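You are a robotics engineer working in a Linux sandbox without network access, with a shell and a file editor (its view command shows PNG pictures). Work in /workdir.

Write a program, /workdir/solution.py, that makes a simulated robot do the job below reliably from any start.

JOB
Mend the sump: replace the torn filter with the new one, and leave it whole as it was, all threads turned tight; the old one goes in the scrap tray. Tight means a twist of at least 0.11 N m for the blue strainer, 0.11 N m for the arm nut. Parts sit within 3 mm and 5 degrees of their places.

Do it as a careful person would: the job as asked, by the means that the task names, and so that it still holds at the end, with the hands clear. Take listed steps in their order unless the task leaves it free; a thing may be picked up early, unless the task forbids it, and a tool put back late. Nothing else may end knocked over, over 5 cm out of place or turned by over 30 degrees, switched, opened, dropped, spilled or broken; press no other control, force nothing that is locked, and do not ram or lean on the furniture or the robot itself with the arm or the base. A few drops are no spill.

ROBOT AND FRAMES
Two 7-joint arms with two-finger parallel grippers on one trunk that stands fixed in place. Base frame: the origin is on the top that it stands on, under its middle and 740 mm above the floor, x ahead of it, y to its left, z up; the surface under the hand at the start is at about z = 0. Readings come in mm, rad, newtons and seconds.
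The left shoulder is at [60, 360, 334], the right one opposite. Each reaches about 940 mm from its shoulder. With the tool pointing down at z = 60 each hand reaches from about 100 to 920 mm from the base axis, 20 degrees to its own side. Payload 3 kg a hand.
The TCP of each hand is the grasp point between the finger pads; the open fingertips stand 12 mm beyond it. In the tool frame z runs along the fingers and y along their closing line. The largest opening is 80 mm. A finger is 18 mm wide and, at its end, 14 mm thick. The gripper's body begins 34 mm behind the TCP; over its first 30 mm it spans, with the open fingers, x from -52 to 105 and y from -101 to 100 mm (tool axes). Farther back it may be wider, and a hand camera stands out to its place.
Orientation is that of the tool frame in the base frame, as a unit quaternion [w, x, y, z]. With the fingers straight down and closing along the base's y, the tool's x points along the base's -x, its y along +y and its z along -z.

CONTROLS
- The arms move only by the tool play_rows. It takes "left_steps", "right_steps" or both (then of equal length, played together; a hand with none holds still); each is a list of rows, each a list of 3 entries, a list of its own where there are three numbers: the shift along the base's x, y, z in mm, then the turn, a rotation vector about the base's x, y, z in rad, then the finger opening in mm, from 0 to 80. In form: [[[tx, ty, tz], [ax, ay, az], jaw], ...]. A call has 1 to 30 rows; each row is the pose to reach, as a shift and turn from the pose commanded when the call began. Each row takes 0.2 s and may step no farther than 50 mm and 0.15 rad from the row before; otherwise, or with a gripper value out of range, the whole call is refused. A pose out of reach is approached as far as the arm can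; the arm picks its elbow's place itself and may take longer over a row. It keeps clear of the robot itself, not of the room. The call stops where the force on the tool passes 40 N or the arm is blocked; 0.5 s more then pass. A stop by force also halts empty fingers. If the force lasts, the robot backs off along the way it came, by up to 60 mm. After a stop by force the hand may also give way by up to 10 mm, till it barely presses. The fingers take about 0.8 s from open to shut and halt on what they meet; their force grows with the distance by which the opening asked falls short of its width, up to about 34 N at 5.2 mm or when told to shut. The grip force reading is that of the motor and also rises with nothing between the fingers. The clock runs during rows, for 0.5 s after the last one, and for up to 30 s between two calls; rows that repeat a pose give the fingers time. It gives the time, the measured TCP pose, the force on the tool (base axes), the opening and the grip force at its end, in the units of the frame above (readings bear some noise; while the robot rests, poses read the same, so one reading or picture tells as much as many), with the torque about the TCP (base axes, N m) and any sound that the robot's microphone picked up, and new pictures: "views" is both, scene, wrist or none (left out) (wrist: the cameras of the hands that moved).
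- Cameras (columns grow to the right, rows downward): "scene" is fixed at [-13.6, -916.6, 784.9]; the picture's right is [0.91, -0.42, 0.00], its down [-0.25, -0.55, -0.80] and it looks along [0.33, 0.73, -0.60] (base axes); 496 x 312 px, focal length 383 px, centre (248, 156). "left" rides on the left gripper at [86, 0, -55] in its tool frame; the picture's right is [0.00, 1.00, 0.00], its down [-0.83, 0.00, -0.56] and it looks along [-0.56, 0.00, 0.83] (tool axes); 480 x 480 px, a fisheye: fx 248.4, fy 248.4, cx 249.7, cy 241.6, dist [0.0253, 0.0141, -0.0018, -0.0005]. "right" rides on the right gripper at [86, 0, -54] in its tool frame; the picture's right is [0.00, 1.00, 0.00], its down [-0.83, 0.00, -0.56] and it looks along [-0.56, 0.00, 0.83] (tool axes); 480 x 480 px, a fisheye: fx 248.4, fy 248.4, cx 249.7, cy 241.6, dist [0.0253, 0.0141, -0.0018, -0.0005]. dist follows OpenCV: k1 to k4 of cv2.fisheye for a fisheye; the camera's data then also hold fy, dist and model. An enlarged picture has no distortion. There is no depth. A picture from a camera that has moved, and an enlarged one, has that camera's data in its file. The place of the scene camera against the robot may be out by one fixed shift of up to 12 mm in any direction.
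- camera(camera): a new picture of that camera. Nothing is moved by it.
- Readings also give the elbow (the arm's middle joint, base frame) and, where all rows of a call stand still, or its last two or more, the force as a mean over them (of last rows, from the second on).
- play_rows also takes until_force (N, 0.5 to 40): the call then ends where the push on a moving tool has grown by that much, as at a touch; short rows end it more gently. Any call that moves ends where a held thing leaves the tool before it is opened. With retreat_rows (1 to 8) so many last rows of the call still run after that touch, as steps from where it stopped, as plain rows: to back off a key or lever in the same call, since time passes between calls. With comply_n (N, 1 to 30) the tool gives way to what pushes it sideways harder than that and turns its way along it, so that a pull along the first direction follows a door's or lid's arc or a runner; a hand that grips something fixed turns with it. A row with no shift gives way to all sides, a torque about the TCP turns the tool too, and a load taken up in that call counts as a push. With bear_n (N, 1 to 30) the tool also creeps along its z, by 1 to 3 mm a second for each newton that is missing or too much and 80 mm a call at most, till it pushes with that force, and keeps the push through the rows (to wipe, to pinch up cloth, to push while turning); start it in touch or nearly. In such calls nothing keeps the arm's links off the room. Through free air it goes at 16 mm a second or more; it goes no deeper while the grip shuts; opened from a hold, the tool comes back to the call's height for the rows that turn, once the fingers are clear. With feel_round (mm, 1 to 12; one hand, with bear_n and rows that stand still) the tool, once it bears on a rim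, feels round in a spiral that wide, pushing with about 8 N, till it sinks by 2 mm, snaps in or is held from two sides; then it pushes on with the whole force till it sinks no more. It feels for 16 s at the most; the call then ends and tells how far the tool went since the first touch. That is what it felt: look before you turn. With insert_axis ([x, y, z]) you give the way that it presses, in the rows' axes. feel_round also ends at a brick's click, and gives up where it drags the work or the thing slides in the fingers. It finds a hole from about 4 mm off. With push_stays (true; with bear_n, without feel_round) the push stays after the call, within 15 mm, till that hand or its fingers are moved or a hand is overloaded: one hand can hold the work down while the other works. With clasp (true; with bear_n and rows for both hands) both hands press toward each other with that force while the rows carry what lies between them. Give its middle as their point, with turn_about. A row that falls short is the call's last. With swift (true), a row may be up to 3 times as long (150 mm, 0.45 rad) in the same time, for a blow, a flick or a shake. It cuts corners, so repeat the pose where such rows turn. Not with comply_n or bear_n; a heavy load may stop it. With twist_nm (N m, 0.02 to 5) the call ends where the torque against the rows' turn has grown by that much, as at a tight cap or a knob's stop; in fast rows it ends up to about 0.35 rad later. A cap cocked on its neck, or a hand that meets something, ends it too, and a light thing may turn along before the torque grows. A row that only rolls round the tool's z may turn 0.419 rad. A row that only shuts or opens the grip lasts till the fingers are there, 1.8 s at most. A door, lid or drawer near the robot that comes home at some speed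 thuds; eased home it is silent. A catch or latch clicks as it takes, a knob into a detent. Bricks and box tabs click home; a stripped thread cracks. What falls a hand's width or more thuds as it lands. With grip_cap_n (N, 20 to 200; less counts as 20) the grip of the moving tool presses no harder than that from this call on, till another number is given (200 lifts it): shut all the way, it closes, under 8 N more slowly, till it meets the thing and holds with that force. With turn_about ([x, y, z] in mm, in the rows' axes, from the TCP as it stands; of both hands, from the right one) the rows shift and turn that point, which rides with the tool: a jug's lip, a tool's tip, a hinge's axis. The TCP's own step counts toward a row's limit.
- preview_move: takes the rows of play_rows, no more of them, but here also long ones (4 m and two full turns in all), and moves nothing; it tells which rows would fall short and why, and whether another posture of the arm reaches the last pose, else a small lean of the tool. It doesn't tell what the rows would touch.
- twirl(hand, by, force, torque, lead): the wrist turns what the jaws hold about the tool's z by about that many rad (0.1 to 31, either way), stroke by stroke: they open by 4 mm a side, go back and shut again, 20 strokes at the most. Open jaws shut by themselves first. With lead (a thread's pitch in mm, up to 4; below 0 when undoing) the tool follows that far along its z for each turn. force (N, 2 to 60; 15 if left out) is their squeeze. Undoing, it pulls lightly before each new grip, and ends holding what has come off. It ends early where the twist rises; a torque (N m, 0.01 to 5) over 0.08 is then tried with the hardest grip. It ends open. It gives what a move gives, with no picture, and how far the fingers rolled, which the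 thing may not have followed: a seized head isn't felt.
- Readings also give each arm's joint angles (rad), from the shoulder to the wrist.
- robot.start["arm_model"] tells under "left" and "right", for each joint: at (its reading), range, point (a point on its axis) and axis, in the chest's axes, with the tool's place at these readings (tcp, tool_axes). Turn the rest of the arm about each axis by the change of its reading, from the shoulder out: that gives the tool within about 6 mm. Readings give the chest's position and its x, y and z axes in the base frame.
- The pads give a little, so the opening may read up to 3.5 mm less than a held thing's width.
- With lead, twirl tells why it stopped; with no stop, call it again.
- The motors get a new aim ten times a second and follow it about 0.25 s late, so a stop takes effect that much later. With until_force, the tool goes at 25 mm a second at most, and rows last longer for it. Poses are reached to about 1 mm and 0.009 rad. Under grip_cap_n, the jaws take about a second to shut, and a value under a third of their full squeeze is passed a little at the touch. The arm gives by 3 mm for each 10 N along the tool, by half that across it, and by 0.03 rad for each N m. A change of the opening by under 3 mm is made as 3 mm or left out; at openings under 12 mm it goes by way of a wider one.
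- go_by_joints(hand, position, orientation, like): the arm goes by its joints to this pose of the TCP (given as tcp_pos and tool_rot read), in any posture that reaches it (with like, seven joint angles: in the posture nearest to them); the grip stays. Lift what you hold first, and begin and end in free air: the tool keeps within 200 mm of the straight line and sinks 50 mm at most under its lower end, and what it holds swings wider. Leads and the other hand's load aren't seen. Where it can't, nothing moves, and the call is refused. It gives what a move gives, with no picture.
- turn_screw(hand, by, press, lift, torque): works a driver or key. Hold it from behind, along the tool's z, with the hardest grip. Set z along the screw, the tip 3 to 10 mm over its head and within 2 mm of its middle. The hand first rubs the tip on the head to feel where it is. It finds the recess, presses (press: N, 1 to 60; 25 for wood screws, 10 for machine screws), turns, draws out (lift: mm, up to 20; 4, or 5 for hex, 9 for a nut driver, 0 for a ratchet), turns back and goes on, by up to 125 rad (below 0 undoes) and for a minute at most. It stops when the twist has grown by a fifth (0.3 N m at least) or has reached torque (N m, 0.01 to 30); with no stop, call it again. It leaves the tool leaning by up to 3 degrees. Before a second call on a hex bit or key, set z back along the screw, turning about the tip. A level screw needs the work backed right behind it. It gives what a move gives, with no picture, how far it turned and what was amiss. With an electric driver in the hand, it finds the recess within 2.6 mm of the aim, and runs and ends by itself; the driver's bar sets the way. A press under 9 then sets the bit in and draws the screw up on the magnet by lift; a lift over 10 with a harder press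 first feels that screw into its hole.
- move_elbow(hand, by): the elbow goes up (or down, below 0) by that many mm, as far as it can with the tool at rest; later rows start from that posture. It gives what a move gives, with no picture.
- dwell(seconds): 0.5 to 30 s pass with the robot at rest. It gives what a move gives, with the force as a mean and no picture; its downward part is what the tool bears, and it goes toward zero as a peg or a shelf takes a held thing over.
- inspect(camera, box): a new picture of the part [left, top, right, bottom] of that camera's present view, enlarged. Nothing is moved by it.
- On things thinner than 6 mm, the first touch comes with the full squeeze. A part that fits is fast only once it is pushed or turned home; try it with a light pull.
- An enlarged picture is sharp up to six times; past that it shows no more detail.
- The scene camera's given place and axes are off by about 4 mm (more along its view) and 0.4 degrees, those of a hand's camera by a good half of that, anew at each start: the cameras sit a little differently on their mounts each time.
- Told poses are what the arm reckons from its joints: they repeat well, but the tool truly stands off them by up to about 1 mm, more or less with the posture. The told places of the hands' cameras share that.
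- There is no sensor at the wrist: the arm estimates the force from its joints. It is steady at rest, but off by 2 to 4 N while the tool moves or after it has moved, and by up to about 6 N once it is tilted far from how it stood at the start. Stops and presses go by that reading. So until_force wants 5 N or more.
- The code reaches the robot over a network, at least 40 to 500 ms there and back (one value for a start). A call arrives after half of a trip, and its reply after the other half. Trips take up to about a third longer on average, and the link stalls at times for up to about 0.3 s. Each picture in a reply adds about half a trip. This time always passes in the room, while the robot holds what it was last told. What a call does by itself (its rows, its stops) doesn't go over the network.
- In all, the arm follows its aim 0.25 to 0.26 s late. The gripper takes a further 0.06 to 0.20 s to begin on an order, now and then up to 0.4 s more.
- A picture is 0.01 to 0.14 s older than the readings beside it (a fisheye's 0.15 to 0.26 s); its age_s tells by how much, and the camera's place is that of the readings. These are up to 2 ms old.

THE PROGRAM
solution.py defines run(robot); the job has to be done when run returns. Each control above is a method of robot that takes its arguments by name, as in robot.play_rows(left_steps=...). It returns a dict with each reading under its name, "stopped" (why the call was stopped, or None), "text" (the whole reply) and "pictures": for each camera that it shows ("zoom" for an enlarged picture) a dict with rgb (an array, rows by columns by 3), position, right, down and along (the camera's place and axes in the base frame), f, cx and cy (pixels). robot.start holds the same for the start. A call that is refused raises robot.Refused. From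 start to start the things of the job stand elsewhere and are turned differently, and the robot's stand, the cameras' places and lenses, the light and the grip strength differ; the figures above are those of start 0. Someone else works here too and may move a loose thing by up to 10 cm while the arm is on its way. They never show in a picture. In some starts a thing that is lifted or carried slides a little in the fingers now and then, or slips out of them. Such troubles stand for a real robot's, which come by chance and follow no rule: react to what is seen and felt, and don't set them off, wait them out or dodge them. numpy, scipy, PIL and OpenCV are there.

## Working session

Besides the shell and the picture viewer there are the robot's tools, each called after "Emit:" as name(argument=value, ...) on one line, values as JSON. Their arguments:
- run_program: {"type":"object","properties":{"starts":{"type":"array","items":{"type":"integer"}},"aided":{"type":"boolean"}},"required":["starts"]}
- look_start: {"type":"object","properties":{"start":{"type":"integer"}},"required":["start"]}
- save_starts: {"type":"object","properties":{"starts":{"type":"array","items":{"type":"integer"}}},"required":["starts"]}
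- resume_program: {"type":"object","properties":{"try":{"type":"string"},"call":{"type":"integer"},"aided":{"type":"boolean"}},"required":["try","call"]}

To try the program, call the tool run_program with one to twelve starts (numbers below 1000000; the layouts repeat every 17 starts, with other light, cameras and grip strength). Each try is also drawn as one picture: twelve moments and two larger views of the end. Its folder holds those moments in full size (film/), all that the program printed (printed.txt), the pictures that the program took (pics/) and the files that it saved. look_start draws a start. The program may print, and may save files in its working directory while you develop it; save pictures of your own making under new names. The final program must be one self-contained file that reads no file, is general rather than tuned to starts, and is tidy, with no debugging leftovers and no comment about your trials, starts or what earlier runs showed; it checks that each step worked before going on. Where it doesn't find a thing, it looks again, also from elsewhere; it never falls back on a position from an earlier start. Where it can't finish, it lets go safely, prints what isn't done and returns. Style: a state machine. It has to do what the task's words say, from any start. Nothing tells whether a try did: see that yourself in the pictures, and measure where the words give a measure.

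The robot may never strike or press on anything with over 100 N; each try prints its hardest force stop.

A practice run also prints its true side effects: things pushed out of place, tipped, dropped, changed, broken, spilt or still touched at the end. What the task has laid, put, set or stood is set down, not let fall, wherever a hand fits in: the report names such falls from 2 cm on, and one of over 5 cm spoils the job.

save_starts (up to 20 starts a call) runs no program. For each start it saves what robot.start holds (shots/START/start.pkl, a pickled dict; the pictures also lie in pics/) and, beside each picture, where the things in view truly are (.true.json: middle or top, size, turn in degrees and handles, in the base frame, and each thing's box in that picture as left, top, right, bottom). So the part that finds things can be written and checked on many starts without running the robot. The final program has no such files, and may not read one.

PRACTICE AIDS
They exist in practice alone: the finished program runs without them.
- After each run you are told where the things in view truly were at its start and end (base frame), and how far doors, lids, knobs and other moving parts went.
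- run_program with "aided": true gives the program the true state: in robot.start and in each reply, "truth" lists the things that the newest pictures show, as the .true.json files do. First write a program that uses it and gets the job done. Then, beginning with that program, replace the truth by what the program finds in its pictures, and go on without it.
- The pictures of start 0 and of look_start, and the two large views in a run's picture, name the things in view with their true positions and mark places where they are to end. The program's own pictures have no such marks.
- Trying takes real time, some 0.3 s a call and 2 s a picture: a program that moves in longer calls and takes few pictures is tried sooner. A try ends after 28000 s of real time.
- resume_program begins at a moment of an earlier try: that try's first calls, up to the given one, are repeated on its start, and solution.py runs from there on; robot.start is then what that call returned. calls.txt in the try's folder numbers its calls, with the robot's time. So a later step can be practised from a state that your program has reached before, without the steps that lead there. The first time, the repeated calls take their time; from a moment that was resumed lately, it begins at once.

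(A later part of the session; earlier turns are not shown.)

```bash
cd /workdir && cp solution.py final_059.py && grep -n -i -E "start [0-9]|trial|earlier run|debug|truth|pickle|open\(|imwrite|\.save|TODO|XXX|practice" solution.py; sed -n 1,420p solution.py
```

```text
740:                trials = [flat(x, y) @ where for x, y in ((step, 0), (-step, 0), (0, step), (0, -step))]
743:                    trials += [self.turned(where, turn), self.turned(where, -turn)]
744:                scores = [self.outline(trial) for trial in trials]
747:                score, where = max(scores), trials[int(np.argmax(scores))]
1033:    def open(self, opening):
1750:            arm.open(0)
1755:            arm.open(80)
1775:            arm.open(max(arm.jaw, arm.opening + 14))
1797:        arm.open(grip.width + 12)
1831:        arm.open(thing.grips[0].width + 12)
1876:        arm.open(arm.opening + 13)
1926:            taker.open(grip.opening)
1929:        giver.open(giver.grip.opening)
"""Mend the dishwasher sump: swap the torn filter for the new one and close the sump up again.

Lengths are in mm and poses are 4 x 4 matrices in the base frame. Things are found with the hand
cameras, by fitting models of the parts to the pictures.
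"""
import math
from collections import Counter
from dataclasses import dataclass, replace
from enum import Enum
from functools import lru_cache
from itertools import product

import cv2
import numpy as np
from scipy import ndimage
from scipy.spatial.transform import Rotation

# ---------------------------------------------------------------------------------------------
# Poses
# ---------------------------------------------------------------------------------------------

TOOL_DOWN = np.diag([-1.0, 1.0, -1.0, 1.0])


def pose(shift=(0, 0, 0), turn=(0, 0, 0)):
    """The pose with this shift and this rotation vector."""
    matrix = np.eye(4)
    matrix[:3, :3] = Rotation.from_rotvec(turn).as_matrix()
    matrix[:3, 3] = shift
    return matrix


def flat(x, y, z=0.0, yaw=0.0):
    """An upright pose; yaw is in degrees."""
    return pose((x, y, z), (0, 0, math.radians(yaw)))


def tool_pose(point, yaw, tilt=0.0):
    """The tool pointing down, leaning by tilt about its closing line (camera low if above 0)."""
    return flat(*point, yaw) @ pose(turn=(0, -math.radians(tilt), 0)) @ TOOL_DOWN


def inverse(matrix):
    return np.linalg.inv(matrix)


def apply(matrix, points):
    return np.asarray(points, float) @ matrix[:3, :3].T + matrix[:3, 3]


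def lifted(matrix, height):
    return pose((0, 0, height)) @ matrix


def about(point, motion):
    """The motion, carried out about this point instead of the origin."""
    return pose(point) @ motion @ pose(np.negative(point))


def turn_of(matrix):
    return Rotation.from_matrix(matrix[:3, :3]).as_rotvec()


def angle_between(first, second):
    return math.degrees(np.linalg.norm(turn_of(first @ inverse(second))))


def yaw_of(matrix):
    """The heading in degrees, read from the y axis, which a lean of the tool leaves level."""
    return math.degrees(math.atan2(-matrix[0, 1], matrix[1, 1]))


def lean_of(matrix):
    """The angle in degrees between the pose's z axis and straight up."""
    return math.degrees(math.acos(np.clip(matrix[2, 2], -1, 1)))


def gap(first, second):
    """The level distance between two poses."""
    return float(np.linalg.norm(first[:2, 3] - second[:2, 3]))


def wrapped(degrees):
    return (degrees + 180.0) % 360.0 - 180.0


# ---------------------------------------------------------------------------------------------
# Shapes
# ---------------------------------------------------------------------------------------------

class Solid:
    """A convex outline (counter-clockwise) drawn up from z0 to z1."""

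    def __init__(self, outline, z0, z1, smooth=False):
        self.outline = np.array(outline, float)
        self.z0, self.z1, self.smooth = z0, z1, smooth
        sides = np.roll(self.outline, -1, 0) - self.outline
        outward = np.c_[sides[:, 1], -sides[:, 0]] / np.linalg.norm(sides, axis=1)[:, None]
        self.normals = np.r_[np.c_[outward, np.zeros(len(outward))], [[0, 0, 1], [0, 0, -1]]]
        self.offsets = np.r_[(outward * self.outline).sum(1), z1, -z0]
        self.corners = np.r_[self.ring(z0), self.ring(z1)]
        ends = np.r_[np.roll(self.ring(z0), -1, 0), np.roll(self.ring(z1), -1, 0)]
        self.skin = self.corners if smooth else np.r_[self.corners, (self.corners + ends) / 2]

    def ring(self, z):
        return np.c_[self.outline, np.full(len(self.outline), z)]

    def hides(self, points, eye):
        """Which points are hidden from the eye by this solid."""
        outside = points @ self.normals.T - (self.offsets - 0.3)
        rate = (eye - points) @ self.normals.T
        with np.errstate(divide="ignore", invalid="ignore"):
            crossing = -outside / rate
        enter = np.where(rate < 0, crossing, 0).max(1)
        leave = np.where(rate >= 0, crossing, 1).min(1)
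        return np.maximum(enter, 0) < np.minimum(leave, 1)

    def uprights(self, eye):
        """The upright edges that show: every corner, or the two sides of a round solid."""
        if not self.smooth:
            return self.outline
        centre = self.outline.mean(0)
        radius = np.linalg.norm(self.outline[0] - centre)
        away = eye[:2] - centre
        if np.linalg.norm(away) < 1.05 * radius:
            return np.zeros((0, 2))
        spread = math.acos(radius / np.linalg.norm(away))
        angles = math.atan2(away[1], away[0]) + np.array([-spread, spread])
        return centre + radius * np.c_[np.cos(angles), np.sin(angles)]


def circle(radius, x=0.0, y=0.0):
    angles = np.arange(36) * math.tau / 36
    return np.c_[x + radius * np.cos(angles), y + radius * np.sin(angles)]


def rectangle(x0, x1, y0, y1):
    return np.array([[x0, y0], [x1, y0], [x1, y1], [x0, y1]], float)


def rounded_rectangle(half_x, half_y, radius):
    angles = np.radians([quarter + part for quarter in (0, 90, 180, 270) for part in (1, 45, 89)])
    outward = np.c_[np.cos(angles), np.sin(angles)]
    return np.sign(outward) * [half_x - radius, half_y - radius] + radius * outward


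def cylinder(radius, z0, z1, x=0.0, y=0.0):
    return Solid(circle(radius, x, y), z0, z1, smooth=True)


def block(x0, x1, y0, y1, z0, z1):
    return Solid(rectangle(x0, x1, y0, y1), z0, z1)


def along_line(starts, ends, spacing=3.0):
    """Points and directions spread over straight pieces."""
    points, directions = [np.zeros((0, 3))], [np.zeros((0, 3))]
    for start, end in zip(starts, ends):
        length = np.linalg.norm(end - start)
        count = max(1, int(length / spacing))
        points.append(start + ((np.arange(count) + 0.5) / count)[:, None] * (end - start))
        directions.append(np.tile((end - start) / length, (count, 1)))
    return np.concatenate(points), np.concatenate(directions)


class Shape:
    """Solids that hide what is behind them, and the loops of edges that show in a picture."""

    def __init__(self, solids, loops):
        self.solids, self.loops = solids, loops
        rings = [np.c_[outline, np.full(len(outline), z)] for outline, z in loops]
        self.points, self.directions = along_line(
            np.concatenate(rings), np.concatenate([np.roll(ring, -1, 0) for ring in rings]))
        self.corners = np.concatenate([solid.corners for solid in solids])

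    def edges(self, eye):
        """Points and directions of the edges, with the upright ones as the eye sees them."""
        feet, heads = [], []
        for solid in self.solids:
            for x, y in solid.uprights(eye):
                if solid.z1 - solid.z0 > 6:
                    feet.append(np.array([x, y, solid.z0 + 1]))
                    heads.append(np.array([x, y, solid.z1 - 2]))
        points, directions = along_line(feet, heads, 2.0)
        return np.r_[self.points, points], np.r_[self.directions, directions]

    def hides(self, points, eye):
        return np.any([solid.hides(points, eye) for solid in self.solids], axis=0)

    def bottom(self, where):
        return apply(where, self.corners)[:, 2].min()

    def top(self, where):
        return apply(where, self.corners)[:, 2].max()


def joined(placed):
    """One shape from (shape, upright pose) pairs."""
    solids, loops = [], []
    for shape, where in placed:
        turn, shift, rise = where[:2, :2].T, where[:2, 3], where[2, 3]
        solids += [Solid(s.outline @ turn + shift, s.z0 + rise, s.z1 + rise, s.smooth)
                   for s in shape.solids]
        loops += [(outline @ turn + shift, z + rise) for outline, z in shape.loops]
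    return Shape(solids, loops)


def cloud(solids, spacing=12.0):
    """Points all over the solids' surfaces, for clearance tests."""
    clouds = []
    for solid in solids:
        spans = zip(solid.corners.min(0), solid.corners.max(0))
        axes = [np.linspace(low, high, 2 + int((high - low) / spacing)) for low, high in spans]
        points = np.stack(np.meshgrid(*axes), -1).reshape(-1, 3)
        depth = (solid.offsets - points @ solid.normals.T).min(1)
        clouds += [points[(depth > -0.5) & (depth < spacing / 2)], solid.corners[::3]]
    return np.concatenate(clouds)


# ---------------------------------------------------------------------------------------------
# The things of the job. Each has its origin under its middle; the sump's long axis is its y.
# ---------------------------------------------------------------------------------------------

SPINDLE_Y, WELL_Y = -45.0, 40.0
TRAY_FLOOR = 4.0
NOZZLES = np.array([(0, side * y, 18.0) for side in (1, -1) for y in (50, 79.5, 108, 135)])


def frame(half_x, half_y, wall, z0, z1):
    """Four walls round a hollow."""
    x, y = half_x - wall, half_y - wall
    return [block(-half_x, -x, -half_y, half_y, z0, z1), block(x, half_x, -half_y, half_y, z0, z1),
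            block(-x, x, -half_y, -y, z0, z1), block(-x, x, y, half_y, z0, z1)]


def sump_shape():
    board, box = rectangle(-85.2, 85.2, -130.2, 130.2), rectangle(-66, 66, -100, 100)
    solids = [Solid(board, 0, 11.2), Solid(box, 11.2, 50), *frame(66, 100, 11, 50, 70),
              *frame(66, 100, 3, 70, 76.5), cylinder(12, 50, 112, y=SPINDLE_Y),
              cylinder(7, 112, 135, y=SPINDLE_Y), cylinder(5, 135, 148, y=SPINDLE_Y)]
    return Shape(solids, [(board, 11.2), (box, 11.2), (box, 76.5), (circle(25, y=WELL_Y), 50)])


def nut_shape():
    return Shape([cylinder(15.35, 0, 15.1), cylinder(11.7, 15.1, 20.6)],
                 [(circle(5.5), 0), (circle(15.35), 0), (circle(15.35), 15.1), (circle(11.7), 20.6)])


def spray_arm_shape():
    blade = np.array([[13.6, 15], [19, 60], [8.4, 150], [-8.4, 150], [-19, 60], [-13.6, 15]])
    rings = [(circle(radius), z) for radius in (20.6, 8.5) for z in (0, 21.5)]
    blades = [(side * blade, z) for side in (1, -1) for z in (0.5, 16)]
    nozzles = [(circle(2.6, x, y), z) for x, y, z in NOZZLES]
    return Shape([cylinder(20.6, 0, 21.5), Solid(blade, 0.5, 16), Solid(-blade, 0.5, 16)],
                 rings + blades + nozzles)


def strainer_shape():
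    basket = [cylinder(13.3, 0, 5), cylinder(15.5, 5, 10), cylinder(17.2, 10, 25.8)]
    rings = ((13.1, 0), (17.2, 25.8), (24.9, 25.8), (24.9, 29.4), (16.3, 29.4), (16.3, 49.3))
    return Shape(basket + [cylinder(24.9, 25.8, 29.4), cylinder(16.3, 29.4, 49.3)],
                 [(circle(radius), z) for radius, z in rings])


def screen_shape():
    plate, fin = rectangle(-61, 61, -95.3, 95.3), rectangle(-24.6, 24.6, -12.8, -2.2)
    holes = [(hole, z) for hole in (circle(18.1, y=WELL_Y), circle(15.5, y=SPINDLE_Y)) for z in (0, 2)]
    return Shape([Solid(plate, 0, 2), Solid(fin, 2, 20)], [(plate, 2), (fin, 2), (fin, 20), *holes])


def filter_shape():
    rings = ((24.1, 0), (19.8, 0), (24.1, 8), (24.1, 48.3), (24.1, 56.3), (19.8, 56.3))
    return Shape([cylinder(24.1, 0, 8), cylinder(23.6, 8, 48.3), cylinder(24.1, 48.3, 56.3)],
                 [(circle(radius), z) for radius, z in rings])


def tray_shape():
    return Shape([block(-60, 60, -50, 50, 0, TRAY_FLOOR), *frame(63, 53, 4, TRAY_FLOOR, 23)],
                 [(rounded_rectangle(65, 54.8, 10.8), 23.4)])


def finger_solids(opening):
    """The two fingers in the tool's frame, tips first."""
    solids = []
    for side in (1, -1):
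        for half_width, near, far, z0, z1 in ((10, -0.5, 15, -4, 13), (10.5, -0.5, 20, -12, -4),
                                              (11.5, 5, 26, -20, -12), (12, 10, 29, -34, -20)):
            ys = sorted((side * (opening / 2 + near), side * (opening / 2 + far)))
            solids.append(block(-half_width, half_width, *ys, z0, z1))
    return solids


@dataclass
class Grip:
    """A way of holding a thing."""
    pose: np.ndarray              # the thing's, in the tool
    width: float                  # between the fingers
    for_sump: bool = False        # whether the thing can go in and out of its seat so
    play: float = 20.0            # how much wider they are on their way down round the thing
    askew: bool = False           # they meet it at an angle, at any width, and may turn it as they shut

    @property
    def opening(self):
        return min(self.width + self.play, 80)


def grips(point, width, yaws=(0,), tilts=(0,), for_sump=False):
    return [Grip(inverse(tool_pose(point, yaw, tilt)), width, for_sump) for tilt in tilts for yaw in yaws]


@dataclass(eq=False)
class Thing:
    name: str
    shape: Shape
    colour: str = "plain"
    round: bool = False
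    reversible: bool = False      # its two ends are alike
    marks: tuple = ()             # dark points on its upper side, and a light one for each
    leans: tuple = ()             # at which it may also lie after a fall
    lean_axis: tuple = (0, 1, 0)
    grips: list = ()              # for when it is upright; the usual one first
    under_grips: list = ()        # for when it is upside down, if they differ; given as if it weren't
    waists: tuple = ()            # (z, width) where it is held when it isn't: from its top, foot, side
    seat: np.ndarray = None       # its pose in the sump
    entry: float = 0.0            # how high above its seat it first meets a close fit
    seat_yaws: tuple = ()         # between which the hand fits round it there; none if all do
    pitch: float = 0.0            # of its thread
    thread: float = 0.0           # how far it sinks from the thread's start to its seat
    pose: np.ndarray = None       # where it is; None while it is carried or lost
    last: np.ndarray = None       # where it was before it was picked up or got lost
    fell: bool = False            # so that it may be any way up
    perched: bool = False         # on other things, not flat on the table
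    seated: bool = False          # in its seat, or on its thread
    undone: float = 0.0           # how far up its thread it then is
    fitted: bool = False          # in the place where it is to end, tight and checked

    def __post_init__(self):
        corners = self.shape.corners
        self.middle = np.array([0, 0, corners[:, 2].max() / 2])
        self.radius = np.linalg.norm(corners - self.middle, axis=1).max()
        self.cloud = cloud(self.shape.solids)
        self.rests = [self.resting(pose(turn=np.radians(self.lean_axis) * lean)) for lean in (0, *self.leans)]

    def resting(self, where):
        """Turned as at where, but lying on the table with its middle over the origin."""
        return pose(-np.r_[apply(where, self.middle)[:2], self.shape.bottom(where)]) @ where

    def rest_near(self, where):
        """The way of resting that is most like where; upright if that is None."""
        lean = 0 if where is None else lean_of(where)
        return min(self.rests, key=lambda rest: abs(lean_of(rest) - lean))

    def spins(self, where):
        """Whether a turn about the upright makes no difference to it at this pose."""
        return self.round and abs(where[2, 2]) > 0.97

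    def motion(self, before, after):
        """What takes it from one pose to the other; a spin that makes no difference is left out."""
        if self.spins(before) and before[:3, 2] @ after[:3, 2] > 0.99:
            return pose(after[:3, 3] - before[:3, 3])
        return after @ inverse(before)

    def in_sump(self):
        return lifted(self.seat, self.undone)

    def lose(self, last, fell=False):
        self.pose, self.last, self.fell = None, last, fell or self.fell
        self.perched = self.seated = self.fitted = False

    def tipped(self, where):
        """By how many degrees it is off standing as it should."""
        return min(lean_of(where), 180 - lean_of(where)) if self.reversible else lean_of(where)

    def flips(self):
        """Half turns about its middle, after which its outline is much the same."""
        return [about(self.middle, pose(turn=turn)) for turn in np.r_[[[0, 0, 0]], math.pi * np.eye(3)]]

    def is_upright(self):
        return lean_of(self.pose) < (14 if self.round else 40)

    def grips_now(self):
        """The ways of holding it as it lies."""
        if self.is_upright():
            return self.grips
        if not self.round:
            return [replace(grip, pose=grip.pose @ self.flips()[2], for_sump=False)
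                    for grip in self.under_grips or self.grips if lean_of(self.pose) > 140]
        axis, options = self.pose[:3, 2], []
        heading = math.degrees(math.atan2(axis[1], axis[0]))
        for yaw in np.arange(0, 360, 22.5):
            askew = yaw % 180 > 0
            for tilt in (-24, -12, 0, 12, 26) if askew else (-50, -44, -36, -24, -12, 0, 12, 20, 26):
                tool = tool_pose((0, 0, 0), heading + yaw, tilt)
                waists = [self.waists[int(tool[:3, 2] @ axis > 0)], *self.waists[2:]]
                play = 60 if askew else 10 if self.perched else 20
                for z, width in [(self.middle[2], 20)] if askew else waists:
                    tool[:3, 3] = apply(self.pose, (0, 0, z)) - 6 * tool[:3, 2]
                    options.append(Grip(inverse(tool) @ self.pose, width, play=play, askew=askew))
        return options


def make_things():
    """The things of the job by name."""
    aslant = (-20, -35, -50, -65, 20, 35)
    filter_data = dict(round=True, reversible=True, leans=(90,), seat=flat(0, WELL_Y, 12), entry=38,
                       seat_yaws=(-90,), waists=((46, 48), (10, 48), (28, 48)),
                       grips=grips((0, 0, 52), 48, for_sump=True) + grips((0, 0, 50), 48, tilts=aslant))
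    things = [
        Thing("arm nut", nut_shape(), round=True, leans=(90, 180), seated=True,
              seat=flat(0, SPINDLE_Y, 135), entry=13, pitch=2, thread=12, waists=((14, 31), (2, 31)),
              grips=grips((0, 0, 14.5), 31, for_sump=True) + grips((0, 0, 17.5), 31, tilts=aslant)),
        Thing("spray arm", spray_arm_shape(), leans=(90, 180), seated=True,
              marks=(NOZZLES, NOZZLES - np.sign(NOZZLES) * [0, 13, 2]),
              seat=flat(0, SPINDLE_Y, 112), entry=23,
              grips=grips((0, 0, 15), 40, (-90, 90), for_sump=True)
              + grips((0, 0, 17.5), 40, (-90, 90), (-25,))
              + [grip for y, width in ((60, 38), (-60, 38), (105, 29), (-105, 29))
                 for grip in grips((0, y, 14.5), width, (-90, 90))]),
        Thing("blue strainer", strainer_shape(), "blue", round=True, leans=(67, 113, 180), seated=True,
              seat=flat(0, WELL_Y, 47), entry=25, seat_yaws=(-135, -45), pitch=4, thread=3.2,
```

Emit:
run_program(starts=[136,137,138,139,140,141,142,143,144,145,146,147])

```text
start 136: the program ran to its end; ended at 1278 s after 573 calls; force stops 0; side effects: none; picture: runs/059_start136/film.png
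truly, at the start (base frame, mm): filter middle [252.0, -309.0, 29.0], turned 118.0 degrees; steel screen middle [320.0, -50.0, 81.0], turned -90.0 degrees; spray arm middle [320.0, -95.0, 123.0], turned -90.0 degrees; blue strainer middle [320.0, -10.0, 72.0], turned -90.0 degrees; arm nut middle [320.0, -95.0, 146.0], turned -90.0 degrees; scrap tray top [361.0, -405.0, 4.0], turned -95.0 degrees; sump leaflet middle [564.0, 181.0, 133.0], turned -84.0 degrees; scrap tray middle [361.0, -405.0, 14.0], turned -95.0 degrees
truly, at the end (base frame, mm): steel screen middle [320.0, -50.0, 81.0], turned -90.0 degrees; spray arm middle [320.0, -94.0, 123.0], turned -90.0 degrees; blue strainer middle [320.0, -10.0, 72.0], turned -96.0 degrees; arm nut middle [320.0, -95.0, 146.0], turned -5.0 degrees; torn filter middle [360.0, -407.0, 33.0], turned -111.0 degrees; scrap tray top [361.0, -405.0, 4.0], turned -95.0 degrees; sump leaflet middle [564.0, 181.0, 133.0], turned -84.0 degrees
Trouble: the torn filter slipped in the left hand.
Trouble: the blue strainer has slid in the fingers.
The blue strainer is tight: it bore 0.36 N m.
The arm nut is tight: it bore 0.34 N m.
The sump is mended.

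start 137: the program ran to its end; ended at 1124 s after 533 calls; force stops 0; side effects: none; picture: runs/059_start137/film.png
truly, at the start (base frame, mm): filter middle [148.0, -210.0, 29.0], turned 145.0 degrees; steel screen middle [370.0, -100.0, 81.0], turned -90.0 degrees; spray arm middle [370.0, -145.0, 123.0], turned -90.0 degrees; blue strainer middle [370.0, -60.0, 72.0], turned -90.0 degrees; arm nut middle [370.0, -145.0, 146.0], turned -90.0 degrees; scrap tray top [469.0, -356.0, 4.0], turned -59.0 degrees; sump leaflet middle [603.0, 118.0, 133.0], turned -87.0 degrees; scrap tray middle [469.0, -356.0, 14.0], turned -59.0 degrees
truly, at the end (base frame, mm): steel screen middle [370.0, -100.0, 81.0], turned -90.0 degrees; spray arm middle [370.0, -144.0, 123.0], turned -90.0 degrees; blue strainer middle [370.0, -60.0, 72.0], turned -96.0 degrees; arm nut middle [370.0, -145.0, 146.0], turned -2.0 degrees; torn filter middle [467.0, -357.0, 33.0], turned -139.0 degrees; scrap tray top [469.0, -356.0, 4.0], turned -59.0 degrees; scrap tray middle [469.0, -356.0, 14.0], turned -59.0 degrees
The blue strainer is tight: it bore 0.36 N m.
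The arm nut is tight: it bore 0.67 N m.
The sump is mended.

start 138: the program ran to its end; ended at 968 s after 565 calls; force stops 0; side effects: none; picture: runs/059_start138/film.png
truly, at the start (base frame, mm): filter middle [133.0, -210.0, 29.0], turned -41.0 degrees; steel screen middle [370.0, -100.0, 81.0], turned -90.0 degrees; spray arm middle [370.0, -145.0, 123.0], turned -90.0 degrees; blue strainer middle [370.0, -60.0, 72.0], turned -90.0 degrees; arm nut middle [370.0, -145.0, 146.0], turned -90.0 degrees; scrap tray top [262.0, -428.0, 4.0], turned 10.0 degrees; sump leaflet middle [590.0, 130.0, 133.0], turned -78.0 degrees; scrap tray middle [262.0, -428.0, 14.0], turned 10.0 degrees
truly, at the end (base frame, mm): steel screen middle [370.0, -101.0, 81.0], turned -90.0 degrees; spray arm middle [369.0, -145.0, 123.0], turned -90.0 degrees; blue strainer middle [370.0, -60.0, 72.0], turned -9.0 degrees; arm nut middle [370.0, -145.0, 146.0], turned -12.0 degrees; torn filter middle [260.0, -430.0, 33.0], turned 129.0 degrees; scrap tray top [262.0, -428.0, 4.0], turned 10.0 degrees; sump leaflet middle [590.0, 130.0, 133.0], turned -78.0 degrees
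The blue strainer is tight: it bore 0.42 N m.
The arm nut is tight: it bore 0.42 N m.
The sump is mended.

start 139: the program ran to its end; ended at 947 s after 542 calls; force stops 1, the hardest at 40 N; side effects: none; picture: runs/059_start139/film.png
truly, at the start (base frame, mm): filter middle [245.0, -350.0, 29.0], turned 87.0 degrees; steel screen middle [370.0, -150.0, 81.0], turned -90.0 degrees; spray arm middle [370.0, -195.0, 123.0], turned -90.0 degrees; blue strainer middle [370.0, -110.0, 72.0], turned -90.0 degrees; arm nut middle [370.0, -195.0, 146.0], turned -90.0 degrees; scrap tray top [523.0, -362.0, 4.0], turned -125.0 degrees; sump leaflet middle [586.0, 138.0, 133.0], turned -90.0 degrees
truly, at the end (base frame, mm): steel screen middle [370.0, -150.0, 81.0], turned -90.0 degrees; spray arm middle [370.0, -194.0, 123.0], turned -90.0 degrees; blue strainer middle [370.0, -110.0, 72.0], turned -121.0 degrees; arm nut middle [370.0, -195.0, 146.0], turned 4.0 degrees; torn filter middle [524.0, -364.0, 33.0], turned -20.0 degrees; scrap tray top [523.0, -362.0, 4.0], turned -125.0 degrees; sump leaflet middle [586.0, 138.0, 133.0], turned -90.0 degrees; scrap tray middle [523.0, -362.0, 14.0], turned -125.0 degrees
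The blue strainer is tight: it bore 0.85 N m.
The arm nut is tight: it bore 0.49 N m.
The sump is mended.

start 140: the program ran to its end; ended at 1024 s after 512 calls; force stops 0; side effects: none; picture: runs/059_start140/film.png
truly, at the start (base frame, mm): filter middle [279.0, -256.0, 29.0], turned -67.0 degrees; steel screen middle [320.0, -50.0, 81.0], turned -90.0 degrees; spray arm middle [320.0, -95.0, 123.0], turned -90.0 degrees; blue strainer middle [320.0, -10.0, 72.0], turned -90.0 degrees; arm nut middle [320.0, -95.0, 146.0], turned -90.0 degrees; scrap tray top [506.0, -351.0, 4.0], turned -92.0 degrees; sump leaflet middle [582.0, 182.0, 133.0], turned -87.0 degrees; scrap tray middle [506.0, -351.0, 14.0], turned -92.0 degrees
truly, at the end (base frame, mm): steel screen middle [320.0, -50.0, 81.0], turned -90.0 degrees; spray arm middle [320.0, -94.0, 123.0], turned -90.0 degrees; blue strainer middle [320.0, -10.0, 72.0], turned -6.0 degrees; arm nut middle [320.0, -95.0, 146.0], turned -8.0 degrees; torn filter middle [505.0, -351.0, 33.0], turned -139.0 degrees; scrap tray top [506.0, -351.0, 4.0], turned -92.0 degrees; sump leaflet middle [582.0, 182.0, 133.0], turned -87.0 degrees; scrap tray middle [506.0, -351.0, 14.0], turned -92.0 degrees
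The blue strainer is tight: it bore 0.41 N m.
The arm nut is tight: it bore 0.25 N m.
The sump is mended.

start 141: the program ran to its end; ended at 887 s after 508 calls; force stops 0; side effects: none; picture: runs/059_start141/film.png
truly, at the start (base frame, mm): filter middle [416.0, -254.0, 29.0], turned 156.0 degrees; steel screen middle [320.0, -50.0, 81.0], turned -90.0 degrees; spray arm middle [320.0, -95.0, 123.0], turned -90.0 degrees; blue strainer middle [320.0, -10.0, 72.0], turned -90.0 degrees; arm nut middle [320.0, -95.0, 146.0], turned -90.0 degrees; scrap tray top [298.0, -420.0, 4.0], turned -121.0 degrees; sump leaflet middle [585.0, 210.0, 133.0], turned -88.0 degrees; scrap tray middle [298.0, -420.0, 14.0], turned -121.0 degrees
truly, at the end (base frame, mm): steel screen middle [320.0, -50.0, 81.0], turned -90.0 degrees; spray arm middle [320.0, -94.0, 123.0], turned -90.0 degrees; blue strainer middle [320.0, -10.0, 72.0], turned -81.0 degrees; arm nut middle [320.0, -95.0, 146.0], turned 12.0 degrees; torn filter middle [298.0, -421.0, 33.0], turned -179.0 degrees; scrap tray top [298.0, -420.0, 4.0], turned -121.0 degrees; sump leaflet middle [585.0, 210.0, 133.0], turned -88.0 degrees
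The blue strainer is tight: it bore 0.53 N m.
The arm nut is tight: it bore 0.63 N m.
The sump is mended.

start 142: the program ran to its end; ended at 936 s after 512 calls; force stops 0; side effects: none; picture: runs/059_start142/film.png
truly, at the start (base frame, mm): filter middle [254.0, -283.0, 29.0], turned -134.0 degrees; steel screen middle [320.0, -50.0, 81.0], turned -90.0 degrees; spray arm middle [320.0, -95.0, 123.0], turned -90.0 degrees; blue strainer middle [320.0, -10.0, 72.0], turned -90.0 degrees; arm nut middle [320.0, -95.0, 146.0], turned -90.0 degrees; scrap tray top [407.0, -386.0, 4.0], turned -61.0 degrees; sump leaflet middle [526.0, 269.0, 133.0], turned -91.0 degrees; scrap tray middle [407.0, -386.0, 14.0], turned -61.0 degrees
truly, at the end (base frame, mm): steel screen middle [320.0, -50.0, 81.0], turned -90.0 degrees; spray arm middle [320.0, -94.0, 123.0], turned -90.0 degrees; blue strainer middle [320.0, -10.0, 72.0], turned -6.0 degrees; arm nut middle [320.0, -95.0, 146.0], turned 37.0 degrees; torn filter middle [407.0, -386.0, 33.0], turned -124.0 degrees; scrap tray top [407.0, -386.0, 4.0], turned -61.0 degrees; sump leaflet middle [526.0, 269.0, 133.0], turned -91.0 degrees; scrap tray middle [407.0, -386.0, 14.0], turned -61.0 degrees
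The blue strainer is tight: it bore 0.20 N m.
The arm nut is tight: it bore 0.21 N m.
The sump is mended.

start 143: the program ran to its end; ended at 1091 s after 543 calls; force stops 0; side effects: none; picture: runs/059_start143/film.png
truly, at the start (base frame, mm): filter middle [235.0, -485.0, 29.0], turned 67.0 degrees; steel screen middle [370.0, -200.0, 81.0], turned -90.0 degrees; spray arm middle [370.0, -245.0, 123.0], turned -90.0 degrees; blue strainer middle [370.0, -160.0, 72.0], turned -90.0 degrees; arm nut middle [370.0, -245.0, 146.0], turned -90.0 degrees; scrap tray top [479.0, -492.0, 4.0], turned -106.0 degrees; scrap tray middle [479.0, -492.0, 14.0], turned -106.0 degrees; sump leaflet middle [577.0, 149.0, 133.0], turned -72.0 degrees
truly, at the end (base frame, mm): steel screen middle [370.0, -200.0, 81.0], turned -90.0 degrees; spray arm middle [370.0, -246.0, 123.0], turned -90.0 degrees; blue strainer middle [370.0, -160.0, 72.0], turned -6.0 degrees; arm nut middle [370.0, -245.0, 146.0], turned 2.0 degrees; torn filter middle [481.0, -493.0, 33.0], turned -159.0 degrees; scrap tray top [479.0, -492.0, 4.0], turned -106.0 degrees; sump leaflet middle [577.0, 149.0, 133.0], turned -72.0 degrees
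Trouble: the torn filter slipped in the left hand.
The blue strainer is tight: it bore 0.21 N m.
The arm nut is tight: it bore 0.50 N m.
The sump is mended.

start 144: the program ran to its end; ended at 932 s after 522 calls; force stops 0; side effects: none; picture: runs/059_start144/film.png
truly, at the start (base frame, mm): filter middle [266.0, -239.0, 29.0], turned 58.0 degrees; steel screen middle [320.0, -50.0, 81.0], turned -90.0 degrees; spray arm middle [320.0, -95.0, 123.0], turned -90.0 degrees; blue strainer middle [320.0, -10.0, 72.0], turned -90.0 degrees; arm nut middle [320.0, -95.0, 146.0], turned -90.0 degrees; scrap tray top [404.0, -423.0, 4.0], turned -67.0 degrees; sump leaflet middle [536.0, 243.0, 133.0], turned -92.0 degrees; scrap tray middle [404.0, -423.0, 14.0], turned -67.0 degrees
truly, at the end (base frame, mm): steel screen middle [320.0, -49.0, 81.0], turned -90.0 degrees; spray arm middle [320.0, -94.0, 123.0], turned -90.0 degrees; blue strainer middle [320.0, -10.0, 72.0], turned -10.0 degrees; arm nut middle [320.0, -95.0, 146.0], turned 22.0 degrees; torn filter middle [408.0, -423.0, 33.0], turned -121.0 degrees; scrap tray top [404.0, -423.0, 4.0], turned -67.0 degrees; sump leaflet middle [536.0, 243.0, 133.0], turned -92.0 degrees
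The blue strainer is tight: it bore 0.73 N m.
The arm nut is tight: it bore 0.65 N m.
The sump is mended.

start 145: the program ran to its end; ended at 1048 s after 555 calls; force stops 0; side effects: none; picture: runs/059_start145/film.png
truly, at the start (base frame, mm): filter middle [307.0, -406.0, 29.0], turned 92.0 degrees; steel screen middle [320.0, -50.0, 81.0], turned -90.0 degrees; spray arm middle [320.0, -95.0, 123.0], turned -90.0 degrees; blue strainer middle [320.0, -10.0, 72.0], turned -90.0 degrees; arm nut middle [320.0, -95.0, 146.0], turned -90.0 degrees; scrap tray top [478.0, -289.0, 4.0], turned -94.0 degrees; sump leaflet middle [550.0, 148.0, 133.0], turned -84.0 degrees; scrap tray middle [478.0, -289.0, 14.0], turned -94.0 degrees
truly, at the end (base frame, mm): steel screen middle [320.0, -50.0, 81.0], turned -90.0 degrees; spray arm middle [320.0, -94.0, 123.0], turned -90.0 degrees; blue strainer middle [320.0, -10.0, 72.0], turned -6.0 degrees; arm nut middle [320.0, -95.0, 146.0], turned 6.0 degrees; torn filter middle [477.0, -289.0, 33.0], turned 22.0 degrees; scrap tray top [478.0, -289.0, 4.0], turned -94.0 degrees; sump leaflet middle [550.0, 148.0, 133.0], turned -84.0 degrees; scrap tray middle [478.0, -289.0, 14.0], turned -94.0 degrees
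The blue strainer is tight: it bore 0.32 N m.
The arm nut is tight: it bore 0.45 N m.
The sump is mended.

start 146: the program ran to its end; ended at 899 s after 515 calls; force stops 0; side effects: none; picture: runs/059_start146/film.png
truly, at the start (base frame, mm): filter middle [418.0, -462.0, 29.0], turned 138.0 degrees; steel screen middle [370.0, -100.0, 81.0], turned -90.0 degrees; spray arm middle [370.0, -145.0, 123.0], turned -90.0 degrees; blue strainer middle [370.0, -60.0, 72.0], turned -90.0 degrees; arm nut middle [370.0, -145.0, 146.0], turned -90.0 degrees; scrap tray top [346.0, -325.0, 4.0], turned 63.0 degrees; scrap tray middle [346.0, -325.0, 14.0], turned 63.0 degrees; sump leaflet middle [609.0, 208.0, 133.0], turned -92.0 degrees
truly, at the end (base frame, mm): steel screen middle [370.0, -100.0, 81.0], turned -90.0 degrees; spray arm middle [371.0, -144.0, 123.0], turned -90.0 degrees; blue strainer middle [370.0, -60.0, 72.0], turned -7.0 degrees; arm nut middle [370.0, -145.0, 146.0], turned 7.0 degrees; torn filter middle [349.0, -324.0, 33.0], turned -112.0 degrees; scrap tray top [346.0, -325.0, 4.0], turned 63.0 degrees; sump leaflet middle [609.0, 208.0, 133.0], turned -92.0 degrees
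The blue strainer is tight: it bore 0.39 N m.
The arm nut is tight: it bore 0.44 N m.
The sump is mended.

start 147: the program ran to its end; ended at 937 s after 527 calls; force stops 0; side effects: none; picture: runs/059_start147/film.png
truly, at the start (base frame, mm): filter middle [80.0, -187.0, 29.0], turned -116.0 degrees; steel screen middle [320.0, -50.0, 81.0], turned -90.0 degrees; spray arm middle [320.0, -95.0, 123.0], turned -90.0 degrees; blue strainer middle [320.0, -10.0, 72.0], turned -90.0 degrees; arm nut middle [320.0, -95.0, 146.0], turned -90.0 degrees; scrap tray top [391.0, -289.0, 4.0], turned 62.0 degrees; scrap tray middle [391.0, -289.0, 14.0], turned 62.0 degrees; sump leaflet middle [513.0, 285.0, 133.0], turned -86.0 degrees
truly, at the end (base frame, mm): steel screen middle [321.0, -51.0, 81.0], turned -90.0 degrees; spray arm middle [321.0, -95.0, 123.0], turned -90.0 degrees; blue strainer middle [320.0, -10.0, 72.0], turned -96.0 degrees; arm nut middle [320.0, -95.0, 146.0], turned 1.0 degrees; torn filter middle [393.0, -289.0, 33.0], turned -108.0 degrees; scrap tray top [391.0, -289.0, 4.0], turned 62.0 degrees; sump leaflet middle [513.0, 285.0, 133.0], turned -86.0 degrees
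The blue strainer is tight: it bore 0.34 N m.
The arm nut is tight: it bore 0.53 N m.
The sump is mended.
```

```bash
cd /workdir && cmp solution.py final_059.py && ls runs | tail -14 && cat runs/059_start139/printed.txt && grep -n -i -E "stop" runs/059_start139/calls.txt | head
```

```text
058_start134
058_start135
059_start136
059_start137
059_start138
059_start139
059_start140
059_start141
059_start142
059_start143
059_start144
059_start145
059_start146
059_start147
The blue strainer is tight: it bore 0.85 N m.
The arm nut is tight: it bore 0.49 N m.
The sump is mended.
```

View /workdir/runs/059_start136/film.png

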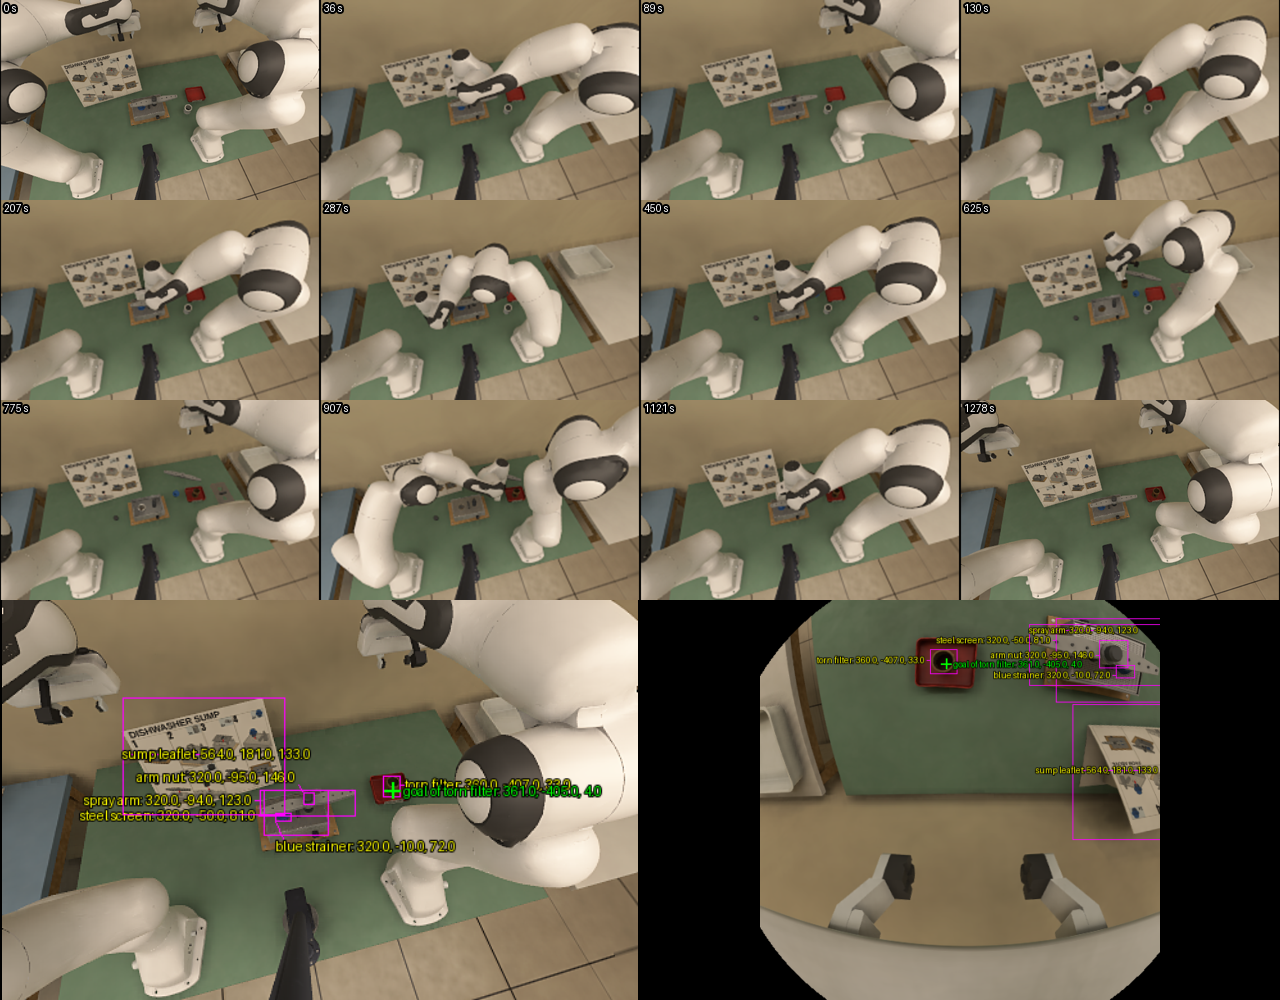

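```bash
cd /workdir && ls runs/059_start139 | head; head -5 runs/059_start139/calls.txt | cut -c1-300; grep -n -i -E "force|40" runs/059_start139/calls.txt | grep -i -v until_force | head -20 | cut -c1-260
```

```text
calls.txt
film
film.png
pics
printed.txt
solution.py
1 2.1 s preview_move
2 5.5 s play_rows
3 7.8 s go_by_joints
4 8.1 s preview_move
5 10.1 s play_rows
24:24 40.8 s play_rows
25:25 40.9 s camera
40:40 61.8 s play_rows
91:91 140.8 s play_rows
140:140 218.8 s camera
234:234 400.0 s preview_move
235:235 404.2 s play_rows
236:236 406.1 s go_by_joints
240:240 415.3 s camera
255:255 440.1 s play_rows
340:340 588.0 s go_by_joints
373:373 640.5 s play_rows
400:400 675.7 s play_rows
401:401 677.6 s go_by_joints
402:402 681.8 s go_by_joints
403:403 682.2 s preview_move
404:404 687.3 s play_rows
405:405 687.4 s camera
406:406 689.1 s preview_move
407:407 690.4 s play_rows
```

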